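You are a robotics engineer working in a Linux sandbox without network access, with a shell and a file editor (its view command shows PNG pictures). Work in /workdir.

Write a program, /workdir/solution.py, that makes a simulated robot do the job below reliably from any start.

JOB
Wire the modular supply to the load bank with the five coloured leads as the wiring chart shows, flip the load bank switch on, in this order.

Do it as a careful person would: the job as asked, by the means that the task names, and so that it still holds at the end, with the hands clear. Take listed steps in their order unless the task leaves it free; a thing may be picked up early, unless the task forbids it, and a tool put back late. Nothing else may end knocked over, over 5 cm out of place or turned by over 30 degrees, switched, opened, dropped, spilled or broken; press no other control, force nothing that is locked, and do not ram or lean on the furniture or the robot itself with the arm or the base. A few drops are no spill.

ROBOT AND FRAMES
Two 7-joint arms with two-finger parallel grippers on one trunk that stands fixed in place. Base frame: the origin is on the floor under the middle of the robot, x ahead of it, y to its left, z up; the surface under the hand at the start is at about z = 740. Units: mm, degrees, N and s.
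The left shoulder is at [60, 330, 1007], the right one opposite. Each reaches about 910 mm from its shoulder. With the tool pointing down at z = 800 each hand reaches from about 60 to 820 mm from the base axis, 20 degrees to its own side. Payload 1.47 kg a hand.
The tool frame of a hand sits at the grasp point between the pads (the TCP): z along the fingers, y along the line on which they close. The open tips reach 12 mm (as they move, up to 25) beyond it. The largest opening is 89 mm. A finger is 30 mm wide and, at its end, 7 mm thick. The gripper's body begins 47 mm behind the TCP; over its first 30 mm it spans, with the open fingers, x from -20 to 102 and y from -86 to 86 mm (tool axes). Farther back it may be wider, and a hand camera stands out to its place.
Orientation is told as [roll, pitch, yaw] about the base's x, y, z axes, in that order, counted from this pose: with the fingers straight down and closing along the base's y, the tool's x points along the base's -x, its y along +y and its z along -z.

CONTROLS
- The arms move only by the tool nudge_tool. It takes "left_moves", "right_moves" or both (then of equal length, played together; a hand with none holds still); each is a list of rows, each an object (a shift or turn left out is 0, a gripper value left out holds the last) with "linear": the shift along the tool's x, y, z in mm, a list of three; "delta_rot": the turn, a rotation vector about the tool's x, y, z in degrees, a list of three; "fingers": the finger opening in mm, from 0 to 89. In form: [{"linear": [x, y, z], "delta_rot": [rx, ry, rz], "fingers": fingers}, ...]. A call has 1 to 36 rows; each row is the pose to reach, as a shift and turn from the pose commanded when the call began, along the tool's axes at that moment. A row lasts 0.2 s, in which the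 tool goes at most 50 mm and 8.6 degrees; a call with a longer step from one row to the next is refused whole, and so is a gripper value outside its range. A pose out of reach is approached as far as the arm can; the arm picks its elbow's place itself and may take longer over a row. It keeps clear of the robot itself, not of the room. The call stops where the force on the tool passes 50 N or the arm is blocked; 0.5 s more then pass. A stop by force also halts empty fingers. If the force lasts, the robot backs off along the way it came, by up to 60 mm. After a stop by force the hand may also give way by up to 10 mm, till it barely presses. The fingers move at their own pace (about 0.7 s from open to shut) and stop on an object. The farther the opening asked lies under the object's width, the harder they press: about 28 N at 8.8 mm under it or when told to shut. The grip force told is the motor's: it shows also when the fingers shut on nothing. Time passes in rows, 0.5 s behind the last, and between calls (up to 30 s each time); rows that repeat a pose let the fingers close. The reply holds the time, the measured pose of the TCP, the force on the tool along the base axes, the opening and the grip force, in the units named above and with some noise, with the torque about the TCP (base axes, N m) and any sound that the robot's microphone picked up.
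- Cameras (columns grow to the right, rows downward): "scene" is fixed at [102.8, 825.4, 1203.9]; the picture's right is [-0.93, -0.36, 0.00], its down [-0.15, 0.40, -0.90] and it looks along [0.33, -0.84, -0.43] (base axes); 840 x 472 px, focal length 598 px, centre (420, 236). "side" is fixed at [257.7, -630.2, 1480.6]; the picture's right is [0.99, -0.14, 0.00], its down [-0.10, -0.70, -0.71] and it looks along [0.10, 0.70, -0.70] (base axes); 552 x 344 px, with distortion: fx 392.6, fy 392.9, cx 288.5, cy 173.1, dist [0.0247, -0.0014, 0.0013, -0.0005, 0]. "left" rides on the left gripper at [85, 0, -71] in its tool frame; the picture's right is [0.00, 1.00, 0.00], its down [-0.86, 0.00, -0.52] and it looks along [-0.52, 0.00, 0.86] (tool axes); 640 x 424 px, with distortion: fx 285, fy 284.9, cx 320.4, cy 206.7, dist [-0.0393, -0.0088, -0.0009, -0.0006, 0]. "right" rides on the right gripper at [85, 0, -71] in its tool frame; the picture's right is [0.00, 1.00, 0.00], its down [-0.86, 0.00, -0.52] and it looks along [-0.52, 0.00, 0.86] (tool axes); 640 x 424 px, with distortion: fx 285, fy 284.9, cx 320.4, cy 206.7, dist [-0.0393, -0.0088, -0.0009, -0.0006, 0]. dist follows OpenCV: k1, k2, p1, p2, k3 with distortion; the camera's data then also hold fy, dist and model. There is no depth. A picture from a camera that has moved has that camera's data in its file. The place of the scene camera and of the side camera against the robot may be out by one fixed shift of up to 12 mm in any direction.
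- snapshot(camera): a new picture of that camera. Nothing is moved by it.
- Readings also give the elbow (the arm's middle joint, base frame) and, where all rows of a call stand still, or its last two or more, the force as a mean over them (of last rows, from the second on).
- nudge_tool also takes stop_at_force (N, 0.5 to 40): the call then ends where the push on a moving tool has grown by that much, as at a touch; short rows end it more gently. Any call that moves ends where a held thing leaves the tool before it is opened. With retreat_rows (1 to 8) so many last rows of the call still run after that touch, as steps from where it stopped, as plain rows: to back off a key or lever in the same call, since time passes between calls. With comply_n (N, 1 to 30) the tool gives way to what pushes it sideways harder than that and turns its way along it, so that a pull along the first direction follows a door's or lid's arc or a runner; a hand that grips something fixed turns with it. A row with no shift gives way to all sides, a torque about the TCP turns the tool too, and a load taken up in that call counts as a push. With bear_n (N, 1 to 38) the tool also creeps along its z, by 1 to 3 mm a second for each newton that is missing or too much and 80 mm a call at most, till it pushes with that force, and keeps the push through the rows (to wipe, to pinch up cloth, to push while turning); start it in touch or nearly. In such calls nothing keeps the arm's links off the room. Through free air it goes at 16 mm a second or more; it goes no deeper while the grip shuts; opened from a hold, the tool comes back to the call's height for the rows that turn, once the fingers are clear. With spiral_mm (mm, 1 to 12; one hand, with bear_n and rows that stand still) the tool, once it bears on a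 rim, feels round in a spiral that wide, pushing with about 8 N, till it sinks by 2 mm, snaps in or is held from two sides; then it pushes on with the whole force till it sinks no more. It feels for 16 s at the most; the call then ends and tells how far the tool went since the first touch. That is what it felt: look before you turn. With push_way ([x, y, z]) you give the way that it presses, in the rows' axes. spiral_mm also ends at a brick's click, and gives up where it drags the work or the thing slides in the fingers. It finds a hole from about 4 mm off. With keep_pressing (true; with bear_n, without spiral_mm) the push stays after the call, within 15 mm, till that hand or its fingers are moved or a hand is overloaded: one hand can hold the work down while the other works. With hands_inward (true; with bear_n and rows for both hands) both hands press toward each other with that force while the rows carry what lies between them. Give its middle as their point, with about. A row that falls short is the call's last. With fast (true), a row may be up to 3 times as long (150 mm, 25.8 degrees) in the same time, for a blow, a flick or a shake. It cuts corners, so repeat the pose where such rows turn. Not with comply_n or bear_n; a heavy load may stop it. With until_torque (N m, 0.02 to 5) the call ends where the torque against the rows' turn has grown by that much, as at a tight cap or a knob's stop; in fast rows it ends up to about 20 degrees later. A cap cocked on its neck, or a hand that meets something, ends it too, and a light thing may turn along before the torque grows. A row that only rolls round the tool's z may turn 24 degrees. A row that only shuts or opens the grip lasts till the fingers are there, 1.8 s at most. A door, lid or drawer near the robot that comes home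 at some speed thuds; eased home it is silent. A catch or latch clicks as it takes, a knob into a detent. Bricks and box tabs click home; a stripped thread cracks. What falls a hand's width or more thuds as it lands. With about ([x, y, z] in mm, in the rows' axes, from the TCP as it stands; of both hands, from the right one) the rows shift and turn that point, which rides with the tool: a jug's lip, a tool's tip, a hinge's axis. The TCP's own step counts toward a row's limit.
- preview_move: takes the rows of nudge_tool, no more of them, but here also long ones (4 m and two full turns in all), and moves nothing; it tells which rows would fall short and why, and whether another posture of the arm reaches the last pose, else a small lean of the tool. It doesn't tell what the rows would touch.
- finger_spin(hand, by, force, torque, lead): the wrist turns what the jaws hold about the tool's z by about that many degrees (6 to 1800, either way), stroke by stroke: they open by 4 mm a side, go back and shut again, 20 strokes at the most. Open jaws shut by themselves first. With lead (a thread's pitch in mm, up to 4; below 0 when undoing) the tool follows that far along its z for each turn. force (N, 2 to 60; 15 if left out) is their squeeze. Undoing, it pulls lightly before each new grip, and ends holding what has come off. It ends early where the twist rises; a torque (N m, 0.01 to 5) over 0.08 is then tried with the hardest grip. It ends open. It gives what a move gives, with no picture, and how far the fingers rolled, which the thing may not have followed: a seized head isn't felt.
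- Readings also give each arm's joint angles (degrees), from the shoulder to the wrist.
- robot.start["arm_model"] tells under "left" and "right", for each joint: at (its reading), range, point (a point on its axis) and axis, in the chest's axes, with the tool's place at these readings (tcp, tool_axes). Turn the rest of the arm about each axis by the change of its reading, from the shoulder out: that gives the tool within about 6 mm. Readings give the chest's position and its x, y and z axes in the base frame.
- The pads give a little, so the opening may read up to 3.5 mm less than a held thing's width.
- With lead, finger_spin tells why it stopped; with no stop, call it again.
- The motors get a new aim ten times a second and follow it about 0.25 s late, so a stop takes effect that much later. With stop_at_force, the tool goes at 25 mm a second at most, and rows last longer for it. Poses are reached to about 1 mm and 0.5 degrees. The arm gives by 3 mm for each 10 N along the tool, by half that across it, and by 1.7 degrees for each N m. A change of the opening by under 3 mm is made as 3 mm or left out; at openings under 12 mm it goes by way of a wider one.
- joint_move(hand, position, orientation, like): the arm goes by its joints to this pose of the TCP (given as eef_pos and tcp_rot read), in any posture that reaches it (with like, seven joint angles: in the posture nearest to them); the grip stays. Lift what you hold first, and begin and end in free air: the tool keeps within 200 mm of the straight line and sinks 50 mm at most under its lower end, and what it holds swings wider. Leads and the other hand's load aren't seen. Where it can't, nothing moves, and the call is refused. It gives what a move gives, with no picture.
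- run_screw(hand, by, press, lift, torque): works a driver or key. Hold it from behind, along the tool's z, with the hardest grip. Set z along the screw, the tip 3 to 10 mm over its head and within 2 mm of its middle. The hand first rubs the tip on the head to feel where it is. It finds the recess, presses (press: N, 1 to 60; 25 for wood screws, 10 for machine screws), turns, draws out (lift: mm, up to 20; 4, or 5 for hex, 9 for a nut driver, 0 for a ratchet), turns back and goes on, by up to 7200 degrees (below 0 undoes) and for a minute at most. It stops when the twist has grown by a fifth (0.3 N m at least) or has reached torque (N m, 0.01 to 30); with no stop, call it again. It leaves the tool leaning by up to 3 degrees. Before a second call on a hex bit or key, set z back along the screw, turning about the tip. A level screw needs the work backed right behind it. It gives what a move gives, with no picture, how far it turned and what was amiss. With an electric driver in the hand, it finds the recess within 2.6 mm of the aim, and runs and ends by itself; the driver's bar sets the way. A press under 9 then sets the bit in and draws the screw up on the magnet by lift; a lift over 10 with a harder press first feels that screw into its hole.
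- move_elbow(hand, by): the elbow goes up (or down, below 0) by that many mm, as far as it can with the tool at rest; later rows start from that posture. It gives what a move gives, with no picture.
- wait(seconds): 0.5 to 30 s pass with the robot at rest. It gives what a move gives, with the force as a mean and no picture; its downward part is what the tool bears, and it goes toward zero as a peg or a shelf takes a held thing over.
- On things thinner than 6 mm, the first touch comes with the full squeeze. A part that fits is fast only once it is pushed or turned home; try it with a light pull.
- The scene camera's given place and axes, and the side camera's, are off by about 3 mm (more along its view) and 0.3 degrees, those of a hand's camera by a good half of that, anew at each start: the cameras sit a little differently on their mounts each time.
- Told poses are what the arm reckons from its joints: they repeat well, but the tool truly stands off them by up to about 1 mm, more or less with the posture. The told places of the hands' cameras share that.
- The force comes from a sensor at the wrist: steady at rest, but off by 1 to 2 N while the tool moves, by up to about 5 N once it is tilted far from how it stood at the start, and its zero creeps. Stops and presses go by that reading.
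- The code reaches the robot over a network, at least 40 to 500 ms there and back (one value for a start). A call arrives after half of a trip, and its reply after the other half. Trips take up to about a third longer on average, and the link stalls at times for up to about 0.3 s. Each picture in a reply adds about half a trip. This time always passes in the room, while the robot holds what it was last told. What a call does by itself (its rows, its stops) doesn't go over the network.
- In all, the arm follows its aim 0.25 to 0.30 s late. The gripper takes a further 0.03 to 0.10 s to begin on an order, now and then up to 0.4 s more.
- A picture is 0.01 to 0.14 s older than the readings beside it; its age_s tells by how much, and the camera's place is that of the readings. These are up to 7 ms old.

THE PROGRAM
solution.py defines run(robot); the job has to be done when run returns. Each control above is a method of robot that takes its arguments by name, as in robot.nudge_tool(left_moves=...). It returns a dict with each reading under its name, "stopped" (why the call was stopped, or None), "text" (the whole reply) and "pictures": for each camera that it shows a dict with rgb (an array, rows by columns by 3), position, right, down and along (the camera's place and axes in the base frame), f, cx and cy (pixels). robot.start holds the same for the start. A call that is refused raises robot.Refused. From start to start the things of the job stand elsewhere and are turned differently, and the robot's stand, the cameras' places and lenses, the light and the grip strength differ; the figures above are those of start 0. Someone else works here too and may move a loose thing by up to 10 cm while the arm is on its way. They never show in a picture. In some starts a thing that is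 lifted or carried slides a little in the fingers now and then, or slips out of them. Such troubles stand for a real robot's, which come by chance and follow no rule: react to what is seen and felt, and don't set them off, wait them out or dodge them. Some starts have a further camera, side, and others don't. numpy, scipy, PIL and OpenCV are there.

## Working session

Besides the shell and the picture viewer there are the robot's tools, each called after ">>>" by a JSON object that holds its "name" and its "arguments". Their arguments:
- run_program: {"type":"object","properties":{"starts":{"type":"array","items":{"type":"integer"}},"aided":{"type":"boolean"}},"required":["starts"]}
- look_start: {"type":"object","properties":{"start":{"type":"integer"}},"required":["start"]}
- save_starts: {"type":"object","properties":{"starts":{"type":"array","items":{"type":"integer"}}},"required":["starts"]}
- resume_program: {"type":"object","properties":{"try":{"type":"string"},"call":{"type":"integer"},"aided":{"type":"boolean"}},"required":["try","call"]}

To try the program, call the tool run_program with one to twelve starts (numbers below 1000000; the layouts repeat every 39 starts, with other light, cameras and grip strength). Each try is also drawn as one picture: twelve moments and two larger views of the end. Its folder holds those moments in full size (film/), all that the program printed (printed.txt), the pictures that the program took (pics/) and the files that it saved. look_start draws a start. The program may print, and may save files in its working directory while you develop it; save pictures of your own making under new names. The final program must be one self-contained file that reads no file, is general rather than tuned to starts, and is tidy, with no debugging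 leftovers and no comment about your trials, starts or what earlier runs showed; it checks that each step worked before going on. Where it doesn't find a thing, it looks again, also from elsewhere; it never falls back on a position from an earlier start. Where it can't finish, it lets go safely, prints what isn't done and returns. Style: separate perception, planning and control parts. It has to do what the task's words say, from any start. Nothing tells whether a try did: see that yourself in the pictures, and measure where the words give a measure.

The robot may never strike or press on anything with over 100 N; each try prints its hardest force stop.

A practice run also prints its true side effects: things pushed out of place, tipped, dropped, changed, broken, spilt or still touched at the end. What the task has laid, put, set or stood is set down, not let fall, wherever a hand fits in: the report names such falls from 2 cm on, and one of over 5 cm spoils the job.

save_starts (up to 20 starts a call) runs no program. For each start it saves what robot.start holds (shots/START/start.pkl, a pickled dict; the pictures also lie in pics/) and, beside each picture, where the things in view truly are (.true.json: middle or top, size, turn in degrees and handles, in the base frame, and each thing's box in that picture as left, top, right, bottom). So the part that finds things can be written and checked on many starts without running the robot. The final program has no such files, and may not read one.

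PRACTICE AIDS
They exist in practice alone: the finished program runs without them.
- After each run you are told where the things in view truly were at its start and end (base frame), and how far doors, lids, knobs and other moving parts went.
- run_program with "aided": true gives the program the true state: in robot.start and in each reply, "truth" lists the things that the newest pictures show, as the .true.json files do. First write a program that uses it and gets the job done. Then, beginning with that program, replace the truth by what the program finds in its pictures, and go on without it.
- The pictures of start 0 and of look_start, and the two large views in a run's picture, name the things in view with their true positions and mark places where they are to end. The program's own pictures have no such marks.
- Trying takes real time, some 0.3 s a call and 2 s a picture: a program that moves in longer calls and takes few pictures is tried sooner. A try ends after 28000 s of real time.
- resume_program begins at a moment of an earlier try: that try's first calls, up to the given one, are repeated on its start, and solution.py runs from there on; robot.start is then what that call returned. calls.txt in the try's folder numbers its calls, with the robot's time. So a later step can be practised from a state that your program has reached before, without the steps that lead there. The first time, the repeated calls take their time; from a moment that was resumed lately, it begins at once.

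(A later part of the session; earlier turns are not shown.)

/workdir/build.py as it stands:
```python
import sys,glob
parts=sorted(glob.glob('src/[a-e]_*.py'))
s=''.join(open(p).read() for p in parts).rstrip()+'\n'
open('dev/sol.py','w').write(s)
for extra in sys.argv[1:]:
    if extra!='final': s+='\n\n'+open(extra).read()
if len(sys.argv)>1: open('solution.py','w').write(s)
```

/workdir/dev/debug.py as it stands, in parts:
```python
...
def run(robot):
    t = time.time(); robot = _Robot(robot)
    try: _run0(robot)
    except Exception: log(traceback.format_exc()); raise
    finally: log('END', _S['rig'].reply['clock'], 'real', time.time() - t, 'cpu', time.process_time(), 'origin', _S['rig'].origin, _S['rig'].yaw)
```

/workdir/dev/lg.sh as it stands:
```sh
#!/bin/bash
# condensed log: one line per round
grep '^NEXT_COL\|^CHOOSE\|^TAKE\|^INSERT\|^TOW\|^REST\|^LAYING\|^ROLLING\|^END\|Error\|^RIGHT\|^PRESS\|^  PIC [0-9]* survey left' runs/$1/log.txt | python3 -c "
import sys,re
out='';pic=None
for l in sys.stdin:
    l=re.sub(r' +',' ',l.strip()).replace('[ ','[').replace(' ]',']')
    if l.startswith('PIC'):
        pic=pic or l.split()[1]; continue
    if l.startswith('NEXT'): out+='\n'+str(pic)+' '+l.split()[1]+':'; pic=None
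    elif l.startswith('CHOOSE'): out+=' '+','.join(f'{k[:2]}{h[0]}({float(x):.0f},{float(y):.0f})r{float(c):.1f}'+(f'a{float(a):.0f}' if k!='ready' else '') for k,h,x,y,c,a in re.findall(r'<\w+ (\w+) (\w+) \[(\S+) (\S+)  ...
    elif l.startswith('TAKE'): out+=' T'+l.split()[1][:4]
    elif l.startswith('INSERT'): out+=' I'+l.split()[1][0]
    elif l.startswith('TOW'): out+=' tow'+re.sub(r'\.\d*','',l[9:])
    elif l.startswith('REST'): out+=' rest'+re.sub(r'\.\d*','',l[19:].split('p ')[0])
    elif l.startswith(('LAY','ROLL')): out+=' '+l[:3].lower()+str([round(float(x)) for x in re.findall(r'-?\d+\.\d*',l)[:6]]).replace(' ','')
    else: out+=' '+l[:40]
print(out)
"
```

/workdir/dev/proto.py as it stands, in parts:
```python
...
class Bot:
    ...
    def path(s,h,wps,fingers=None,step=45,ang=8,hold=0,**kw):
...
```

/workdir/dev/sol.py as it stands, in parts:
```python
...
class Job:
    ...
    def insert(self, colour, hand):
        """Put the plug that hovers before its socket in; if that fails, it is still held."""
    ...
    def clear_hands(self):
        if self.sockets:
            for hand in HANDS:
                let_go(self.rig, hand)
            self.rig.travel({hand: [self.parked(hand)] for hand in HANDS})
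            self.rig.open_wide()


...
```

```bash
cd /workdir && for s in 1023 1025 1027 1029 1034; do echo "== $s"; dev/lg.sh 021_start$s | cut -c1-170; done; grep -c "left the tool" runs/021_*/log.txt; grep -H "INSERT False" runs/021_*/log.txt; grep -H "TAKE None" runs/021_*/log.txt | cut -c1-150; grep -H "^END" runs/021_*/log.txt | cut -c1-140; cat runs/021_*/printed.txt | head
```

```text
== 1023

11 blue: rel(-51,262)r0.0,bor(-62,-181)r0.0a7 T17.7 lay[-91,-181,32,10,0,-84]
18 red: rel(-90,136)r0.0,rer(2,-305)r0.0 T16.8 T16.8 IT IT
30 yellow: rel(-4,324)r0.0,rer(-114,-112)r1.0 T16.8 T17.1 lay[-203,-52,32,0,0,-102]
38 yellow: rel(-3,326)r0.0,rer(-206,-60)r0.0 T17.1 T17.1 IT IT
50 blue: rel(-51,260)r0.0,rer(-93,-179)r0.0 T16.8 T17.1 IT IT
62 white: rel(-196,144)r0.0,rer(-94,-296)r0.0 T17.1 T17.1 IT IT
74 orange: rel(-123,269)r0.0,rer(-213,-164)r0.0 T17.1 T16.8 IT IT END 473.4 real 746.3778033256531 cpu 17.
== 1025

11 yellow: bol(-32,230)r0.0a-16,rer(-33,-245)r0.2 T18.3 lay[-92,229,31,-18,0,89]
18 yellow: rel(-85,209)r0.0,bor(-32,-249)r0.1a-4 T16.8 lay[-92,-248,32,0,0,-88]
25 yellow: rel(-85,210)r0.0,rer(-92,-239)r0.0 T17.1 T16.8 IT IT
37 white: rel(-143,341)r0.0,rer(-113,-107)r0.8 T17.1 T16.8 IT IT
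49 red: rel(-91,140)r0.1,rer(-50,-310)r0.0 TNone
56 red: bol(-89,129)r0.0a18,rer(-50,-309)r0.0 T17.1 lay[-105,98,32,0,0,96]
63 red: rel(-106,111)r0.0,rer(-48,-332)r0.0 T16.8 T17.1 IT IT
75 blue: rel(-182,125)r0.6,rer(-150,-324)r0.0 T16.8 T17.1 IT IT
87 orange: rel(-188,274)r0.0,rer(-242,-175)r0.0 T17.1 T17.1 IT IT END 523.9 real 745.8517549037933 cpu 20.
== 1027

11 white: col(-36,13)r0.0a128,rer(-141,-279)r0.0 tow [-120 -119 0] T4.50
18 yellow: rel(-57,272)r0.0,rer(-243,-87)r0.3 T17.1 T17.1 IT IT
30 red: bol(-82,126)r0.1a-16,cor(-202,-289)r0.0a24 T17.1 lay[-172,125,32,0,0,73]
37 blue: rel(-146,203)r0.0,rer(-75,-241)r0.0 T17.1 T16.8 IT
48 blue: rer(-72,-242)r0.0 T16.8 IT
57 red: rel(-179,107)r0.6,rer(-210,-336)r0.0 T17.1 T17.1 IT IT
69 white: rel(-182,51)r0.0,rer(-168,-324)r0.0 T17.1 T17.1 IT IT
81 orange: bol(-241,300)r0.0a7,rer(-225,-150)r0.0 T18.0 lay[-211,300,32,10,0,91]
88 orange: rel(-216,300)r0.0,rer(-226,-148)r0.0 T17.1 T17.1 IT IT END 580.2 real 857.2485594749451 cpu 19.
== 1029

11 white: rel(-164,287)r0.0,bor(-57,-150)r0.4a7 TNone
18 white: rel(-164,287)r0.0,cor(-85,-37)r0.1a104 tow [-101 -43 0] T4.10
25 red: bol(-57,225)r0.0a7,rer(-72,-226)r0.0 T18.9 lay[-56,256,31,-18,0,88]
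32 red: rel(-48,255)r0.0,rer(-70,-195)r0.0 T17.2 T17.2 IT IT
44 yellow: rel(-98,294)r0.0,rer(-112,-154)r0.1 T17.2 T16.8 IT IT
56 white: rel(-157,245)r0.3,rer(-131,-185)r0.0 T16.8 T17.2 IT IT
68 blue: rel(-170,200)r0.0,rer(-127,-248)r0.0 T17.2 T17.2 IT IT
80 orange: rel(-259,160)r0.0,bor(-256,-290)r0.0a7 T17.7 lay[-225,-289,32,-10,0,-90]
87 orange: rel(-259,159)r0.0,rer(-228,-290)r0.0 T16.8 T17.2 IT IT END 560.6 real 705.2493672370911 cpu 20.
== 1034

11 red: col(-4,5)r0.1a128,rer(-50,-297)r0.0 tow [-49 -4 0] T4.30
18 red: col(-51,26)r1.1a104,rer(-51,-303)r0.0 tow [-170 -1 0] TNone
25 red: cor(-58,-226)r0.0a360,rer(-51,-303)r0.0 tow [-44 -23 0] T3.50
32 red: cor(-90,-98)r0.0a208,bor(-97,-349)r0.1a-16 T17.3 lay[-67,-349,32,0,0,-84]
39 red: cor(-73,-169)r0.0a280,rer(-70,-326)r0.0 tow [-157 -63 0] T4.30
46 yellow: rel(-67,326)r0.0,bor(-62,-126)r0.0a7 T17.6 lay[-92,-96,32,10,0,-79]
53 yellow: rel(-68,350)r0.0,rer(-89,-98)r0.0 T17.3 T16.7 IT IT
65 red: rel(-109,19)r0.3,rer(-126,-351)r0.8 T17.3 T17.3 IT IT
77 orange: rel(-197,275)r0.0,rer(-124,-169)r0.1 T17.3 T17.3 IT IT
89 blue: rel(-164,139)r0.3,rer(-133,-309)r0.0 T16.7 T17.3 IT IT
101 white: rel(-137,290)r0.0,rer(-206,-152)r0.0 T17.3 T17.3 IT IF lay[-66,-12,32,0,0,0]
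113 white: rer(-65,-16)r0.0 T17.3 IT END 709.3 real 926.0670001506805 cpu 26.
runs/021_start1023/log.txt:0
runs/021_start1024/log.txt:0
runs/021_start1025/log.txt:0
runs/021_start1026/log.txt:0
runs/021_start1027/log.txt:0
runs/021_start1028/log.txt:0
runs/021_start1029/log.txt:0
runs/021_start1030/log.txt:0
runs/021_start1031/log.txt:0
runs/021_start1032/log.txt:0
runs/021_start1033/log.txt:0
runs/021_start1034/log.txt:0
runs/021_start1034/log.txt:INSERT False white right
runs/021_start1025/log.txt:TAKE None <red ready left [-90.6 140.5  32.    0.    0.   95.5] risk 0.07 cost 0.07 along 7.0>
runs/021_start1029/log.txt:TAKE None <white body right [ -56.4 -150.2   31.3   18.     0.   -76. ] risk 0.41 cost 1.79 along 7.0>
runs/021_start1034/log.txt:TAKE None <red cord left [-51.8  26.4  25.    0.    0.   70.8] risk 1.11 cost 3.28 along 104.0>
runs/021_start1023/log.txt:END 473.4 real 746.3778033256531 cpu 17.360756712 origin [537.1  39.9 740. ] 0.0
runs/021_start1024/log.txt:END 439.0 real 697.705869436264 cpu 13.758766111 origin [487.3  90.  740. ] 0.0
runs/021_start1025/log.txt:END 523.9 real 745.8517549037933 cpu 20.621801379 origin [487.1  39.8 740. ] 0.0
runs/021_start1026/log.txt:END 479.3 real 604.9152863025665 cpu 11.706067857 origin [586.9  89.  740. ] 0.0
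runs/021_start1027/log.txt:END 580.2 real 857.2485594749451 cpu 19.218977167 origin [487.6  40.5 740. ] 0.0
runs/021_start1028/log.txt:END 458.5 real 709.3164131641388 cpu 17.279060489 origin [487.5  39.7 740. ] 0.0
runs/021_start1029/log.txt:END 560.6 real 705.2493672370911 cpu 20.127147009 origin [487.6  40.  740. ] 0.0
runs/021_start1030/log.txt:END 445.6 real 642.9669487476349 cpu 16.270408458 origin [487.5  89.9 740. ] 0.0
runs/021_start1031/log.txt:END 485.0 real 647.5334508419037 cpu 16.548568155 origin [587.7  40.  740. ] 0.22191757648558053
runs/021_start1032/log.txt:END 411.8 real 594.5460426807404 cpu 16.011262229 origin [487.6  40.4 740. ] 0.0
runs/021_start1033/log.txt:END 395.3 real 558.4220609664917 cpu 14.399686949 origin [537.7 -10.  740. ] 0.0
runs/021_start1034/log.txt:END 709.3 real 926.0670001506805 cpu 26.943950793 origin [487.5  39.6 740. ] 0.0
```

View /workdir/runs/021_start1034/film.png

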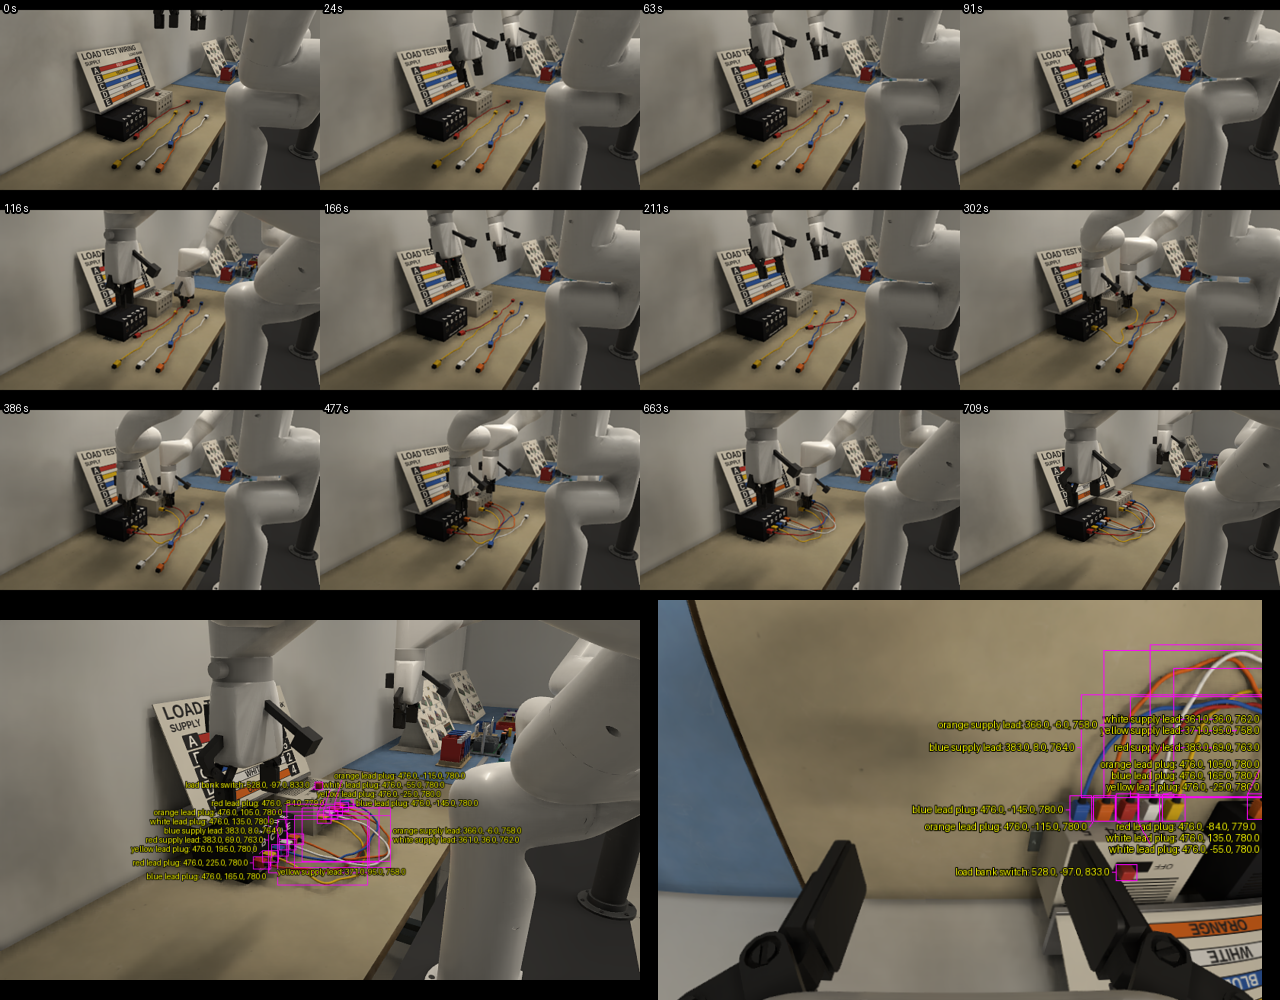

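```bash
cd /workdir && python3 - <<'E'
import sys; sys.path.insert(0,'dev'); from ed import *
sub(E,'''    finally:
        job.clear_hands()''','''    finally:
        with contextlib.suppress(robot.Refused):
            job.clear_hands()''')
E
python3 build.py dev/debug.py && python3 -c "
import random; random.seed(5)
L=list(range(21,39))+list(range(0,21))
S=[l+39*random.randrange(100,25000) for l in L]
for k in range(0,39,12): print(S[k:k+12])"
```

```text
[799950, 330352, 951857, 462096, 886261, 949442, 837162, 681280, 40979, 598953, 322171, 833267]
[70194, 204355, 148586, 479034, 603367, 319019, 490464, 698764, 134201, 737337, 322534, 20636]
[938307, 280846, 525494, 361071, 236584, 501590, 207843, 95836, 181247, 793587, 792964, 572381]
[165807, 172906, 6182]
```

>>> {"name": "run_program", "arguments": {"starts": [799950,330352,951857,462096,886261,949442,837162,681280,40979,598953,322171,833267]}}

```text
start 799950: the program ran to its end; ended at 531 s after 412 calls; force stops 1, the hardest at 334 N; side effects: none; picture: runs/022_start799950/film.png
truly, at the start (base frame, mm): red supply lead middle [415.0, -68.0, 745.0]; red lead plug middle [404.0, 165.0, 747.0], turned 5.0 degrees; red lead plug middle [417.0, -301.0, 747.0], turned -178.0 degrees; yellow supply lead middle [387.0, -15.0, 743.0]; yellow lead plug middle [391.0, 218.0, 747.0], turned 0.0 degrees; yellow lead plug middle [398.0, -248.0, 747.0], turned -171.0 degrees; blue supply lead middle [397.0, 8.0, 744.0]; blue lead plug middle [331.0, 231.0, 747.0], turned 11.0 degrees; blue lead plug middle [453.0, -218.0, 747.0], turned -171.0 degrees; white supply lead middle [286.0, -47.0, 743.0]; white lead plug middle [272.0, 186.0, 747.0], turned 3.0 degrees; white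 lead plug middle [299.0, -280.0, 747.0], turned -177.0 degrees; orange supply lead middle [243.0, 74.0, 743.0]; orange lead plug middle [226.0, 306.0, 747.0], turned 5.0 degrees; orange lead plug middle [264.0, -159.0, 747.0], turned -175.0 degrees; load bank switch middle [528.0, -73.0, 833.0], slid to 0.0 (shut 0.0, open 24.0)
truly, at the end (base frame, mm): red supply lead middle [421.0, 88.0, 787.0]; red lead plug middle [476.0, 225.0, 781.0], turned -89.0 degrees; red lead plug middle [476.0, -84.0, 780.0], turned -93.0 degrees; yellow supply lead middle [364.0, 85.0, 766.0]; yellow lead plug middle [476.0, 195.0, 780.0], turned -89.0 degrees; yellow lead plug middle [476.0, -25.0, 779.0], turned -90.0 degrees; blue supply lead middle [395.0, 6.0, 762.0]; blue lead plug middle [476.0, 165.0, 780.0], turned -90.0 degrees; blue lead plug middle [476.0, -145.0, 779.0], turned -91.0 degrees; white supply lead middle [364.0, 25.0, 767.0]; white lead plug middle [476.0, 135.0, 781.0], turned -90.0 degrees; white lead plug middle [476.0, -55.0, 780.0], turned -89.0 degrees; orange supply lead middle [365.0, -12.0, 765.0]; orange lead plug middle [476.0, 105.0, 781.0], turned -90.0 degrees; orange lead plug middle [476.0, -115.0, 779.0], turned -91.0 degrees; load bank switch middle [528.0, -97.0, 833.0], slid to 24.0 (shut 0.0, open 24.0)
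truly, parts that move: load bank switch slides from 0 (shut) to 24 (open) mm: 0 at the start, 0 to 24 on the way, 24 at the end

start 330352: the program ran to its end; ended at 630 s after 349 calls; force stops 0; side effects: none; picture: runs/022_start330352/film.png
truly, at the start (base frame, mm): red supply lead middle [430.0, 22.0, 744.0]; red lead plug middle [436.0, 254.0, 747.0], turned 0.0 degrees; red lead plug middle [442.0, -211.0, 747.0], turned -174.0 degrees; yellow supply lead middle [406.0, 114.0, 744.0]; yellow lead plug middle [388.0, 345.0, 747.0], turned 6.0 degrees; yellow lead plug middle [367.0, -109.0, 748.0], turned 154.0 degrees; blue supply lead middle [322.0, -34.0, 744.0]; blue lead plug middle [346.0, 197.0, 747.0], turned -10.0 degrees; blue lead plug middle [298.0, -265.0, 747.0], turned 175.0 degrees; white supply lead middle [343.0, -38.0, 745.0]; white lead plug middle [304.0, 191.0, 748.0], turned 11.0 degrees; white lead plug middle [395.0, -264.0, 747.0], turned -165.0 degrees; orange supply lead middle [303.0, 60.0, 743.0]; orange lead plug middle [325.0, 289.0, 747.0], turned 6.0 degrees; orange lead plug middle [272.0, -170.0, 747.0], turned 175.0 degrees; load bank switch middle [528.0, -73.0, 833.0], slid to 0.0 (shut 0.0, open 24.0)
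truly, at the end (base frame, mm): red supply lead middle [384.0, 73.0, 763.0]; red lead plug middle [476.0, 225.0, 780.0], turned -89.0 degrees; red lead plug middle [476.0, -84.0, 780.0], turned -91.0 degrees; yellow supply lead middle [372.0, 95.0, 757.0]; yellow lead plug middle [476.0, 195.0, 780.0], turned -90.0 degrees; yellow lead plug middle [476.0, -25.0, 780.0], turned -89.0 degrees; blue supply lead middle [384.0, 13.0, 764.0]; blue lead plug middle [476.0, 165.0, 780.0], turned 92.0 degrees; blue lead plug middle [476.0, -145.0, 780.0], turned 90.0 degrees; white supply lead middle [362.0, 33.0, 760.0]; white lead plug middle [476.0, 135.0, 780.0], turned -90.0 degrees; white lead plug middle [476.0, -55.0, 780.0], turned -89.0 degrees; orange supply lead middle [363.0, -7.0, 763.0]; orange lead plug middle [476.0, 105.0, 779.0], turned -90.0 degrees; orange lead plug middle [476.0, -115.0, 780.0], turned -90.0 degrees; load bank switch middle [528.0, -97.0, 833.0], slid to 24.0 (shut 0.0, open 24.0)
truly, parts that move: load bank switch slides from 0 (shut) to 24 (open) mm: 0 at the start, 0 to 24 on the way, 24 at the end

start 951857: the program ran to its end; ended at 479 s after 303 calls; force stops 0; side effects: none; picture: runs/022_start951857/film.png
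truly, at the start (base frame, mm): red supply lead middle [441.0, 100.0, 743.0]; red lead plug middle [465.0, 332.0, 747.0], turned -6.0 degrees; red lead plug middle [418.0, -132.0, 747.0], turned 174.0 degrees; yellow supply lead middle [328.0, -60.0, 745.0]; yellow lead plug middle [408.0, 157.0, 747.0], turned -27.0 degrees; yellow lead plug middle [275.0, -287.0, 747.0], turned 171.0 degrees; blue supply lead middle [352.0, 71.0, 743.0]; blue lead plug middle [351.0, 305.0, 747.0], turned 0.0 degrees; blue lead plug middle [350.0, -162.0, 747.0], turned -180.0 degrees; white supply lead middle [318.0, 32.0, 747.0]; white lead plug middle [312.0, 263.0, 747.0], turned -1.0 degrees; white lead plug middle [374.0, -188.0, 750.0], turned -154.0 degrees; orange supply lead middle [238.0, -1.0, 743.0]; orange lead plug middle [239.0, 232.0, 747.0], turned 0.0 degrees; orange lead plug middle [239.0, -234.0, 747.0], turned -180.0 degrees; load bank switch middle [528.0, -73.0, 833.0], slid to 0.0 (shut 0.0, open 24.0)
truly, at the end (base frame, mm): red supply lead middle [389.0, 76.0, 758.0]; red lead plug middle [476.0, 225.0, 780.0], turned -90.0 degrees; red lead plug middle [476.0, -85.0, 780.0], turned -90.0 degrees; yellow supply lead middle [375.0, 70.0, 763.0]; yellow lead plug middle [476.0, 195.0, 780.0], turned -90.0 degrees; yellow lead plug middle [476.0, -25.0, 780.0], turned -90.0 degrees; blue supply lead middle [385.0, 18.0, 760.0]; blue lead plug middle [476.0, 165.0, 780.0], turned -90.0 degrees; blue lead plug middle [476.0, -145.0, 780.0], turned -90.0 degrees; white supply lead middle [363.0, 28.0, 759.0]; white lead plug middle [476.0, 135.0, 780.0], turned -90.0 degrees; white lead plug middle [476.0, -55.0, 780.0], turned -90.0 degrees; orange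 supply lead middle [363.0, -7.0, 764.0]; orange lead plug middle [475.0, 105.0, 780.0], turned -90.0 degrees; orange lead plug middle [476.0, -115.0, 780.0], turned -90.0 degrees; load bank switch middle [528.0, -97.0, 833.0], slid to 24.0 (shut 0.0, open 24.0)
truly, parts that move: load bank switch slides from 0 (shut) to 24 (open) mm: 0 at the start, 0 to 24 on the way, 24 at the end

start 462096: the program ran to its end; ended at 599 s after 387 calls; force stops 0; side effects: none; picture: runs/022_start462096/film.png
truly, at the start (base frame, mm): red supply lead middle [468.0, -36.0, 743.0]; red lead plug middle [452.0, 197.0, 747.0], turned 4.0 degrees; red lead plug middle [485.0, -268.0, 747.0], turned -175.0 degrees; yellow supply lead middle [424.0, 83.0, 743.0]; yellow lead plug middle [460.0, 313.0, 747.0], turned -11.0 degrees; yellow lead plug middle [382.0, -146.0, 751.0], turned 167.0 degrees; blue supply lead middle [388.0, 9.0, 743.0]; blue lead plug middle [399.0, 242.0, 747.0], turned -4.0 degrees; blue lead plug middle [375.0, -224.0, 747.0], turned 177.0 degrees; white supply lead middle [251.0, -75.0, 743.0]; white lead plug middle [272.0, 157.0, 747.0], turned -5.0 degrees; white lead plug middle [228.0, -307.0, 747.0], turned 175.0 degrees; orange supply lead middle [257.0, 146.0, 743.0]; orange lead plug middle [281.0, 377.0, 747.0], turned -6.0 degrees; orange lead plug middle [235.0, -87.0, 747.0], turned 173.0 degrees; load bank switch middle [528.0, -73.0, 833.0], slid to 0.0 (shut 0.0, open 24.0)
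truly, at the end (base frame, mm): red supply lead middle [389.0, 80.0, 758.0]; red lead plug middle [476.0, 225.0, 779.0], turned -89.0 degrees; red lead plug middle [476.0, -85.0, 780.0], turned -91.0 degrees; yellow supply lead middle [378.0, 109.0, 760.0]; yellow lead plug middle [476.0, 196.0, 780.0], turned -92.0 degrees; yellow lead plug middle [476.0, -25.0, 780.0], turned -90.0 degrees; blue supply lead middle [391.0, 15.0, 766.0]; blue lead plug middle [476.0, 165.0, 780.0], turned -90.0 degrees; blue lead plug middle [476.0, -145.0, 780.0], turned -90.0 degrees; white supply lead middle [400.0, 9.0, 763.0]; white lead plug middle [476.0, 135.0, 780.0], turned -89.0 degrees; white lead plug middle [476.0, -55.0, 780.0], turned -90.0 degrees; orange supply lead middle [365.0, 7.0, 762.0]; orange lead plug middle [476.0, 106.0, 780.0], turned -91.0 degrees; orange lead plug middle [476.0, -115.0, 780.0], turned -90.0 degrees; load bank switch middle [528.0, -97.0, 833.0], slid to 24.0 (shut 0.0, open 24.0)
truly, parts that move: load bank switch slides from 0 (shut) to 24 (open) mm: 0 at the start, 0 to 24 on the way, 24 at the end

start 886261: the program ran to its end; ended at 499 s after 343 calls; force stops 0; side effects: none; picture: runs/022_start886261/film.png
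truly, at the start (base frame, mm): red supply lead middle [529.0, 30.0, 743.0]; red lead plug middle [525.0, 256.0, 747.0], turned -12.0 degrees; red lead plug middle [528.0, -194.0, 747.0], turned 163.0 degrees; yellow supply lead middle [557.0, 116.0, 744.0]; yellow lead plug middle [594.0, 344.0, 747.0], turned -12.0 degrees; yellow lead plug middle [493.0, -106.0, 747.0], turned 160.0 degrees; blue supply lead middle [463.0, -26.0, 743.0]; blue lead plug middle [436.0, 206.0, 747.0], turned 6.0 degrees; blue lead plug middle [486.0, -258.0, 747.0], turned -174.0 degrees; white supply lead middle [428.0, 33.0, 747.0]; white lead plug middle [458.0, 262.0, 749.0], turned -14.0 degrees; white lead plug middle [433.0, -199.0, 747.0], turned -175.0 degrees; orange supply lead middle [378.0, 99.0, 743.0]; orange lead plug middle [394.0, 332.0, 747.0], turned -4.0 degrees; orange lead plug middle [368.0, -134.0, 747.0], turned 177.0 degrees; load bank switch middle [628.0, -23.0, 833.0], slid to 0.0 (shut 0.0, open 24.0)
truly, at the end (base frame, mm): red supply lead middle [486.0, 120.0, 763.0]; red lead plug middle [576.0, 275.0, 780.0], turned -89.0 degrees; red lead plug middle [576.0, -35.0, 779.0], turned -91.0 degrees; yellow supply lead middle [515.0, 135.0, 755.0]; yellow lead plug middle [576.0, 245.0, 779.0], turned -90.0 degrees; yellow lead plug middle [576.0, 25.0, 780.0], turned -89.0 degrees; blue supply lead middle [485.0, 65.0, 758.0]; blue lead plug middle [576.0, 215.0, 780.0], turned -90.0 degrees; blue lead plug middle [576.0, -95.0, 779.0], turned -90.0 degrees; white supply lead middle [464.0, 75.0, 758.0]; white lead plug middle [576.0, 185.0, 780.0], turned -90.0 degrees; white lead plug middle [576.0, -5.0, 780.0], turned -90.0 degrees; orange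 supply lead middle [463.0, 43.0, 763.0]; orange lead plug middle [576.0, 155.0, 779.0], turned -90.0 degrees; orange lead plug middle [576.0, -65.0, 780.0], turned -90.0 degrees; load bank switch middle [628.0, -47.0, 833.0], slid to 24.0 (shut 0.0, open 24.0)
truly, parts that move: load bank switch slides from 0 (shut) to 24 (open) mm: 0 at the start, 0 to 24 on the way, 24 at the end

start 949442: the program ran to its end; ended at 594 s after 396 calls; force stops 0; side effects: none; picture: runs/022_start949442/film.png
truly, at the start (base frame, mm): red supply lead middle [550.0, -1.0, 743.0]; red lead plug middle [562.0, 232.0, 747.0], turned -3.0 degrees; red lead plug middle [538.0, -234.0, 747.0], turned 177.0 degrees; yellow supply lead middle [479.0, 31.0, 743.0]; yellow lead plug middle [485.0, 263.0, 747.0], turned -6.0 degrees; yellow lead plug middle [499.0, -201.0, 747.0], turned -171.0 degrees; blue supply lead middle [507.0, 195.0, 743.0]; blue lead plug middle [513.0, 428.0, 747.0], turned -2.0 degrees; blue lead plug middle [501.0, -38.0, 747.0], turned -180.0 degrees; white supply lead middle [370.0, -12.0, 743.0]; white lead plug middle [401.0, 219.0, 747.0], turned -8.0 degrees; white lead plug middle [338.0, -243.0, 747.0], turned 172.0 degrees; orange supply lead middle [444.0, 154.0, 743.0]; orange lead plug middle [440.0, 387.0, 747.0], turned 1.0 degrees; orange lead plug middle [458.0, -79.0, 747.0], turned -178.0 degrees; load bank switch middle [628.0, -23.0, 833.0], slid to 0.0 (shut 0.0, open 24.0)
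truly, at the end (base frame, mm): red supply lead middle [484.0, 124.0, 761.0]; red lead plug middle [576.0, 275.0, 779.0], turned -89.0 degrees; red lead plug middle [576.0, -34.0, 780.0], turned -91.0 degrees; yellow supply lead middle [465.0, 139.0, 760.0]; yellow lead plug middle [576.0, 245.0, 780.0], turned -90.0 degrees; yellow lead plug middle [576.0, 25.0, 780.0], turned -90.0 degrees; blue supply lead middle [486.0, 60.0, 757.0]; blue lead plug middle [576.0, 215.0, 780.0], turned -90.0 degrees; blue lead plug middle [576.0, -95.0, 780.0], turned -90.0 degrees; white supply lead middle [461.0, 84.0, 760.0]; white lead plug middle [575.0, 185.0, 780.0], turned -90.0 degrees; white lead plug middle [576.0, -5.0, 780.0], turned -90.0 degrees; orange supply lead middle [464.0, 42.0, 759.0]; orange lead plug middle [576.0, 155.0, 779.0], turned -90.0 degrees; orange lead plug middle [575.0, -65.0, 780.0], turned -90.0 degrees; load bank switch middle [628.0, -47.0, 833.0], slid to 24.0 (shut 0.0, open 24.0)
truly, parts that move: load bank switch slides from 0 (shut) to 24 (open) mm: 0 at the start, 0 to 24 on the way, 24 at the end

start 837162: the program ran to its end; ended at 458 s after 331 calls; force stops 0; side effects: none; picture: runs/022_start837162/film.png
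truly, at the start (base frame, mm): red supply lead middle [559.0, 67.0, 743.0]; red lead plug middle [575.0, 300.0, 747.0], turned -4.0 degrees; red lead plug middle [543.0, -165.0, 747.0], turned 176.0 degrees; yellow supply lead middle [516.0, 110.0, 745.0]; yellow lead plug middle [488.0, 339.0, 747.0], turned 15.0 degrees; yellow lead plug middle [490.0, -118.0, 747.0], turned 170.0 degrees; blue supply lead middle [344.0, -93.0, 743.0]; blue lead plug middle [275.0, 116.0, 722.0], turned 30.0 degrees; blue lead plug middle [345.0, -322.0, 747.0], turned 176.0 degrees; white supply lead middle [480.0, 154.0, 744.0]; white lead plug middle [532.0, 372.0, 747.0], turned 6.0 degrees; white lead plug middle [364.0, -46.0, 752.0], turned 143.0 degrees; orange supply lead middle [385.0, 94.0, 743.0]; orange lead plug middle [362.0, 326.0, 747.0], turned 6.0 degrees; orange lead plug middle [412.0, -137.0, 747.0], turned -174.0 degrees; load bank switch middle [628.0, -73.0, 833.0], slid to 0.0 (shut 0.0, open 24.0)
truly, at the end (base frame, mm): red supply lead middle [491.0, 53.0, 759.0]; red lead plug middle [576.0, 225.0, 780.0], turned -89.0 degrees; red lead plug middle [576.0, -85.0, 780.0], turned -90.0 degrees; yellow supply lead middle [484.0, 46.0, 760.0]; yellow lead plug middle [576.0, 195.0, 780.0], turned -89.0 degrees; yellow lead plug middle [576.0, -25.0, 780.0], turned -89.0 degrees; blue supply lead middle [486.0, 6.0, 763.0]; blue lead plug middle [576.0, 165.0, 780.0], turned -89.0 degrees; blue lead plug middle [576.0, -144.0, 780.0], turned -91.0 degrees; white supply lead middle [500.0, 59.0, 759.0]; white lead plug middle [576.0, 135.0, 780.0], turned -90.0 degrees; white lead plug middle [576.0, -55.0, 780.0], turned -90.0 degrees; orange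 supply lead middle [464.0, -8.0, 761.0]; orange lead plug middle [576.0, 105.0, 780.0], turned -89.0 degrees; orange lead plug middle [576.0, -115.0, 780.0], turned -90.0 degrees; load bank switch middle [628.0, -97.0, 833.0], slid to 24.0 (shut 0.0, open 24.0)
truly, parts that move: load bank switch slides from 0 (shut) to 24 (open) mm: 0 at the start, 0 to 24 on the way, 24 at the end

start 681280: the program ran to its end; ended at 526 s after 361 calls; force stops 0; side effects: none; picture: runs/022_start681280/film.png
truly, at the start (base frame, mm): red supply lead middle [468.0, 6.0, 743.0]; red lead plug middle [476.0, 239.0, 747.0], turned -3.0 degrees; red lead plug middle [485.0, -226.0, 747.0], turned -167.0 degrees; yellow supply lead middle [393.0, -46.0, 744.0]; yellow lead plug middle [365.0, 183.0, 748.0], turned 18.0 degrees; yellow lead plug middle [388.0, -279.0, 747.0], turned -179.0 degrees; blue supply lead middle [448.0, 150.0, 743.0]; blue lead plug middle [435.0, 383.0, 747.0], turned 3.0 degrees; blue lead plug middle [459.0, -83.0, 747.0], turned -177.0 degrees; white supply lead middle [368.0, 24.0, 743.0]; white lead plug middle [425.0, 250.0, 748.0], turned -17.0 degrees; white lead plug middle [329.0, -206.0, 747.0], turned 172.0 degrees; orange supply lead middle [261.0, 76.0, 743.0]; orange lead plug middle [275.0, 308.0, 747.0], turned -3.0 degrees; orange lead plug middle [250.0, -158.0, 747.0], turned 177.0 degrees; load bank switch middle [528.0, -73.0, 833.0], slid to 0.0 (shut 0.0, open 24.0)
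truly, at the end (base frame, mm): red supply lead middle [387.0, 60.0, 757.0]; red lead plug middle [476.0, 224.0, 779.0], turned -87.0 degrees; red lead plug middle [476.0, -85.0, 780.0], turned -90.0 degrees; yellow supply lead middle [371.0, 81.0, 759.0]; yellow lead plug middle [476.0, 195.0, 780.0], turned -89.0 degrees; yellow lead plug middle [476.0, -25.0, 780.0], turned -90.0 degrees; blue supply lead middle [385.0, 13.0, 759.0]; blue lead plug middle [476.0, 165.0, 780.0], turned -89.0 degrees; blue lead plug middle [476.0, -144.0, 780.0], turned -92.0 degrees; white supply lead middle [361.0, 36.0, 758.0]; white lead plug middle [476.0, 135.0, 779.0], turned -90.0 degrees; white lead plug middle [476.0, -55.0, 779.0], turned -90.0 degrees; orange supply lead middle [364.0, -7.0, 762.0]; orange lead plug middle [476.0, 105.0, 780.0], turned -90.0 degrees; orange lead plug middle [476.0, -115.0, 780.0], turned -90.0 degrees; load bank switch middle [528.0, -97.0, 833.0], slid to 24.0 (shut 0.0, open 24.0)
truly, parts that move: load bank switch slides from 0 (shut) to 24 (open) mm: 0 at the start, 0 to 24 on the way, 24 at the end

start 40979: the program ran to its end; ended at 436 s after 304 calls; force stops 0; side effects: none; picture: runs/022_start40979/film.png
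truly, at the start (base frame, mm): red supply lead middle [545.0, 4.0, 743.0]; red lead plug middle [548.0, 237.0, 747.0], turned -1.0 degrees; red lead plug middle [541.0, -229.0, 747.0], turned 179.0 degrees; yellow supply lead middle [420.0, -93.0, 743.0]; yellow lead plug middle [453.0, 137.0, 747.0], turned -5.0 degrees; yellow lead plug middle [371.0, -321.0, 747.0], turned 167.0 degrees; blue supply lead middle [472.0, 143.0, 743.0]; blue lead plug middle [487.0, 376.0, 747.0], turned -4.0 degrees; blue lead plug middle [453.0, -90.0, 747.0], turned 175.0 degrees; white supply lead middle [425.0, 75.0, 743.0]; white lead plug middle [441.0, 308.0, 747.0], turned -3.0 degrees; white lead plug middle [392.0, -156.0, 747.0], turned 169.0 degrees; orange supply lead middle [360.0, -8.0, 743.0]; orange lead plug middle [369.0, 224.0, 747.0], turned -2.0 degrees; orange lead plug middle [355.0, -242.0, 747.0], turned 178.0 degrees; load bank switch middle [628.0, -73.0, 833.0], slid to 0.0 (shut 0.0, open 24.0)
truly, at the end (base frame, mm): red supply lead middle [486.0, 68.0, 761.0]; red lead plug middle [576.0, 225.0, 780.0], turned -90.0 degrees; red lead plug middle [575.0, -84.0, 780.0], turned -94.0 degrees; yellow supply lead middle [470.0, 83.0, 760.0]; yellow lead plug middle [576.0, 195.0, 780.0], turned -90.0 degrees; yellow lead plug middle [576.0, -25.0, 780.0], turned -90.0 degrees; blue supply lead middle [486.0, 15.0, 758.0]; blue lead plug middle [576.0, 165.0, 780.0], turned -89.0 degrees; blue lead plug middle [576.0, -145.0, 780.0], turned -90.0 degrees; white supply lead middle [462.0, 36.0, 760.0]; white lead plug middle [576.0, 135.0, 780.0], turned -90.0 degrees; white lead plug middle [576.0, -55.0, 780.0], turned -90.0 degrees; orange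 supply lead middle [464.0, -7.0, 762.0]; orange lead plug middle [576.0, 105.0, 780.0], turned -90.0 degrees; orange lead plug middle [576.0, -115.0, 780.0], turned -90.0 degrees; load bank switch middle [628.0, -97.0, 833.0], slid to 24.0 (shut 0.0, open 24.0)
truly, parts that move: load bank switch slides from 0 (shut) to 24 (open) mm: 0 at the start, 0 to 24 on the way, 24 at the end

start 598953: the program ran to its end; ended at 742 s after 461 calls; force stops 0; side effects: none; picture: runs/022_start598953/film.png
truly, at the start (base frame, mm): red supply lead middle [435.0, -76.0, 744.0]; red lead plug middle [476.0, 153.0, 748.0], turned -11.0 degrees; red lead plug middle [397.0, -306.0, 747.0], turned 170.0 degrees; yellow supply lead middle [506.0, 93.0, 743.0]; yellow lead plug middle [503.0, 326.0, 747.0], turned 0.0 degrees; yellow lead plug middle [506.0, -141.0, 747.0], turned -180.0 degrees; blue supply lead middle [465.0, 11.0, 743.0]; blue lead plug middle [424.0, 241.0, 747.0], turned 10.0 degrees; blue lead plug middle [503.0, -219.0, 747.0], turned -170.0 degrees; white supply lead middle [353.0, -27.0, 743.0]; white lead plug middle [355.0, 206.0, 747.0], turned -1.0 degrees; white lead plug middle [351.0, -260.0, 747.0], turned 179.0 degrees; orange supply lead middle [320.0, 50.0, 743.0]; orange lead plug middle [330.0, 283.0, 747.0], turned -2.0 degrees; orange lead plug middle [312.0, -183.0, 747.0], turned 178.0 degrees; load bank switch middle [578.0, -123.0, 833.0], slid to 0.0 (shut 0.0, open 24.0)
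truly, at the end (base frame, mm): red supply lead middle [438.0, 5.0, 759.0]; red lead plug middle [526.0, 175.0, 780.0], turned -89.0 degrees; red lead plug middle [526.0, -135.0, 780.0], turned -90.0 degrees; yellow supply lead middle [457.0, 59.0, 760.0]; yellow lead plug middle [526.0, 145.0, 780.0], turned 89.0 degrees; yellow lead plug middle [526.0, -75.0, 780.0], turned 90.0 degrees; blue supply lead middle [434.0, -41.0, 760.0]; blue lead plug middle [526.0, 115.0, 780.0], turned -89.0 degrees; blue lead plug middle [526.0, -195.0, 780.0], turned -91.0 degrees; white supply lead middle [411.0, -15.0, 760.0]; white lead plug middle [526.0, 85.0, 779.0], turned -90.0 degrees; white lead plug middle [526.0, -105.0, 780.0], turned -90.0 degrees; orange supply lead middle [414.0, -58.0, 762.0]; orange lead plug middle [526.0, 55.0, 780.0], turned -90.0 degrees; orange lead plug middle [526.0, -165.0, 780.0], turned -90.0 degrees; load bank switch middle [578.0, -147.0, 833.0], slid to 24.0 (shut 0.0, open 24.0)
truly, parts that move: load bank switch slides from 0 (shut) to 24 (open) mm: 0 at the start, 0 to 24 on the way, 24 at the end

start 322171: the program ran to its end; ended at 425 s after 323 calls; force stops 0; side effects: none; picture: runs/022_start322171/film.png
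truly, at the start (base frame, mm): red supply lead middle [461.0, -41.0, 743.0]; red lead plug middle [444.0, 192.0, 747.0], turned 4.0 degrees; red lead plug middle [477.0, -273.0, 747.0], turned -176.0 degrees; yellow supply lead middle [398.0, -8.0, 743.0]; yellow lead plug middle [374.0, 224.0, 747.0], turned 6.0 degrees; yellow lead plug middle [419.0, -240.0, 747.0], turned -175.0 degrees; blue supply lead middle [274.0, -60.0, 743.0]; blue lead plug middle [271.0, 161.0, 747.0], turned 20.0 degrees; blue lead plug middle [231.0, -282.0, 747.0], turned -178.0 degrees; white supply lead middle [331.0, 74.0, 743.0]; white lead plug middle [304.0, 305.0, 747.0], turned 6.0 degrees; white lead plug middle [356.0, -158.0, 747.0], turned -174.0 degrees; orange supply lead middle [251.0, -4.0, 745.0]; orange lead plug middle [260.0, 226.0, 747.0], turned -7.0 degrees; orange lead plug middle [302.0, -226.0, 747.0], turned -156.0 degrees; load bank switch middle [528.0, -73.0, 833.0], slid to 0.0 (shut 0.0, open 24.0)
truly, at the end (base frame, mm): red supply lead middle [385.0, 73.0, 758.0]; red lead plug middle [476.0, 225.0, 779.0], turned -89.0 degrees; red lead plug middle [476.0, -84.0, 780.0], turned -91.0 degrees; yellow supply lead middle [368.0, 91.0, 759.0]; yellow lead plug middle [475.0, 195.0, 779.0], turned -91.0 degrees; yellow lead plug middle [476.0, -25.0, 780.0], turned -90.0 degrees; blue supply lead middle [382.0, 9.0, 769.0]; blue lead plug middle [476.0, 165.0, 780.0], turned -90.0 degrees; blue lead plug middle [476.0, -145.0, 780.0], turned -90.0 degrees; white supply lead middle [362.0, 35.0, 759.0]; white lead plug middle [476.0, 135.0, 780.0], turned -90.0 degrees; white lead plug middle [476.0, -55.0, 780.0], turned -90.0 degrees; orange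 supply lead middle [364.0, -8.0, 761.0]; orange lead plug middle [476.0, 105.0, 780.0], turned -90.0 degrees; orange lead plug middle [476.0, -115.0, 780.0], turned -90.0 degrees; load bank switch middle [528.0, -97.0, 833.0], slid to 24.0 (shut 0.0, open 24.0)
truly, parts that move: load bank switch slides from 0 (shut) to 24 (open) mm: 0 at the start, 0 to 24 on the way, 24 at the end

start 833267: the program ran to its end; ended at 457 s after 365 calls; force stops 0; side effects: none; picture: runs/022_start833267/film.png
truly, at the start (base frame, mm): red supply lead middle [406.0, -6.0, 745.0]; red lead plug middle [404.0, 224.0, 747.0], turned -8.0 degrees; red lead plug middle [422.0, -238.0, 747.0], turned -180.0 degrees; yellow supply lead middle [373.0, -40.0, 744.0]; yellow lead plug middle [449.0, 178.0, 748.0], turned -27.0 degrees; yellow lead plug middle [320.0, -266.0, 747.0], turned 163.0 degrees; blue supply lead middle [396.0, 162.0, 743.0]; blue lead plug middle [333.0, 388.0, 747.0], turned 15.0 degrees; blue lead plug middle [451.0, -64.0, 747.0], turned -171.0 degrees; white supply lead middle [317.0, 92.0, 743.0]; white lead plug middle [333.0, 325.0, 747.0], turned -3.0 degrees; white lead plug middle [300.0, -140.0, 747.0], turned 176.0 degrees; orange supply lead middle [247.0, 30.0, 743.0]; orange lead plug middle [263.0, 263.0, 747.0], turned -3.0 degrees; orange lead plug middle [235.0, -203.0, 747.0], turned 177.0 degrees; load bank switch middle [528.0, -73.0, 833.0], slid to 0.0 (shut 0.0, open 24.0)
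truly, at the end (base frame, mm): red supply lead middle [389.0, 75.0, 758.0]; red lead plug middle [476.0, 225.0, 780.0], turned -90.0 degrees; red lead plug middle [476.0, -84.0, 780.0], turned -91.0 degrees; yellow supply lead middle [389.0, 74.0, 762.0]; yellow lead plug middle [476.0, 195.0, 780.0], turned -90.0 degrees; yellow lead plug middle [476.0, -25.0, 780.0], turned -90.0 degrees; blue supply lead middle [388.0, 13.0, 760.0]; blue lead plug middle [476.0, 165.0, 780.0], turned -89.0 degrees; blue lead plug middle [476.0, -145.0, 780.0], turned -90.0 degrees; white supply lead middle [362.0, 35.0, 760.0]; white lead plug middle [476.0, 135.0, 780.0], turned -90.0 degrees; white lead plug middle [476.0, -55.0, 780.0], turned -90.0 degrees; orange supply lead middle [364.0, -7.0, 763.0]; orange lead plug middle [476.0, 105.0, 780.0], turned -90.0 degrees; orange lead plug middle [476.0, -115.0, 780.0], turned -90.0 degrees; load bank switch middle [528.0, -97.0, 833.0], slid to 24.0 (shut 0.0, open 24.0)
truly, parts that move: load bank switch slides from 0 (shut) to 24 (open) mm: 0 at the start, 0 to 24 on the way, 24 at the end
```

```bash
cd /workdir; dev/lg.sh 022_start799950 | cut -c1-170; grep -n -i "force" runs/022_start799950/log.txt | cut -c1-330 | head; grep -n -i "stop" runs/022_start799950/calls.txt | grep -v stop_at | cut -c1-300 | head
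```

```text
11 red: rel(-83,118)r0.8,rer(-71,-331)r0.0 T16.7 T17.3 IT IT
24 blue: rel(-156,184)r0.0,rer(-35,-250)r0.0 T16.7 T17.3 IT IT
36 yellow: rel(-99,166)r2.7,rer(-91,-278)r0.0 TNone
43 white: rel(-216,139)r0.0,rer(-188,-310)r0.0 T17.3 T16.7 IT IT
56 orange: bol(-257,259)r0.0a7,rer(-224,-190)r0.0 T18.1 lay[-211,259,32,10,0,94]
63 orange: rel(-216,259)r0.0,rer(-224,-188)r0.0 T17.3 T16.7 IT IT
75 yellow: cor(-112,-188)r0.0a352,rer(-90,-278)r0.0 tow [-40 -29 0] T4.40
82 yellow: rel(-118,137)r2.6,rer(-125,-307)r0.0 T17.7 lay[-160,136,32,0,0,90]
89 yellow: cor(-150,-165)r0.0a296,rer(-125,-310)r0.0 tow [49 -4 0] T4.40
96 yellow: rel(-123,123)r2.5,rer(-109,-318)r0.0 T16.7 T17.3 IT IT END 531.0 real 944.9395086765289 cpu 19.
70:    mv 52.4 insert left [-15.9 185.4  64.4   0.    0.    0. ] err [-11.6   0.2   0.6  -0.3   0.    0.2] F [ 0.1 -1.1  0.1] w 17.3 g 27.3 J4 140.6 J7 -166.3 E [ 138.  307. 1293.]  stopped in row 1 (left hand): the force on the tool changed by as much
84:    mv 64.4 insert right [ -15.6 -125.    62.     0.    -2.4    0. ] err [-16.6  -0.3  -0.8  -0.1   0.2  -0.2] F [-0.9 -0.3 -0.1] w 16.7 g 27.9 J4 131.0 J7 -156.9 E [ 137. -230. 1276.]  stopped in row 1 (right hand): the force on the tool changed by as muc
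94:    mv 72.3 insert right [ -18.1 -125.8   65.8    0.     0.     0. ] err [-13.1  -0.2  -0.3  -0.3  -0.3   0.3] F [ 0.1  0.2 -0.5] w 16.7 g 28.0 J4 129.1 J7 -157.9 E [ 140. -231. 1276.]  stopped in row 1 (right hand): the force on the tool changed by as muc
152:    mv 121.5 insert left [-15.5 125.8  65.2   0.    0.    0. ] err [-11.4  -0.5  -0.6   0.1   0.4   0.2] F [-0.1 -0.5  0.4] w 17.3 g 27.9 J4 136.0 J7 -157.9 E [ 150.  291. 1288.]  stopped in row 1 (left hand): the force on the tool changed by as much
166:    mv 133.5 insert right [ -15.3 -185.8   63.2    0.    -1.9    0. ] err [-16.1   0.6   0.7   0.   -0.2  -0.5] F [-0.8 -0.3  1.7] w 16.7 g 27.6 J4 137.2 J7 -159.7 E [ 136. -265. 1287.]  stopped in row 1 (right hand): the force on the tool changed by as muc
208:    mv 159.6 close_on left [-99.1 165.4  32.2   0.    0.   79. ] err [ 0.7  0.4 10.5 -0.4 -0.3  0. ] F [1.4 0.6 2. ] w 26.0 g 0.2 J4 153.8 J7 -79.2 E [ 107.  312. 1300.]  stopped in row 1 (left hand): the force on the tool changed by as much
254:    mv 206.1 insert left [-14.6  95.2  64.2   0.   -0.2   0. ] err [-13.6  -0.3   0.1  -0.4   0.4   0. ] F [-0.1  0.4  2.2] w 17.3 g 27.8 J4 133.9 J7 -153.5 E [ 157.  288. 1285.]  stopped in row 1 (left hand): the force on the tool changed by as much
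268:    mv 218.0 insert right [-14.4 -96.3  59.8   0.   -2.    0. ] err [-16.8   0.7   1.9   0.    0.1   0.2] F [-0.6 -0.6  0.9] w 17.3 g 27.8 J4 127.0 J7 -152.6 E [ 147. -225. 1272.]  stopped in row 1 (right hand): the force on the tool changed by as muc
285:    mv 232.8 insert right [-14.8 -96.5  63.9   0.   -0.2   0. ] err [-15.4  -0.5  -0.2   0.3  -0.3  -0.2] F [-0.7 -0.4  0.4] w 16.7 g 28.1 J4 125.9 J7 -153.1 E [ 150. -228. 1272.]  stopped in row 1 (right hand): the force on the tool changed by as muc
381:    mv 319.1 insert left [-15.7  65.4  65.1   0.   -0.6   0. ] err [-13.1   0.5  -0.7   0.2   0.3  -0.2] F [0.  0.1 0. ] w 16.7 g 27.8 J4 131.2 J7 -150.9 E [ 159.  271. 1282.]  stopped in row 1 (left hand): the force on the tool changed by as much
```

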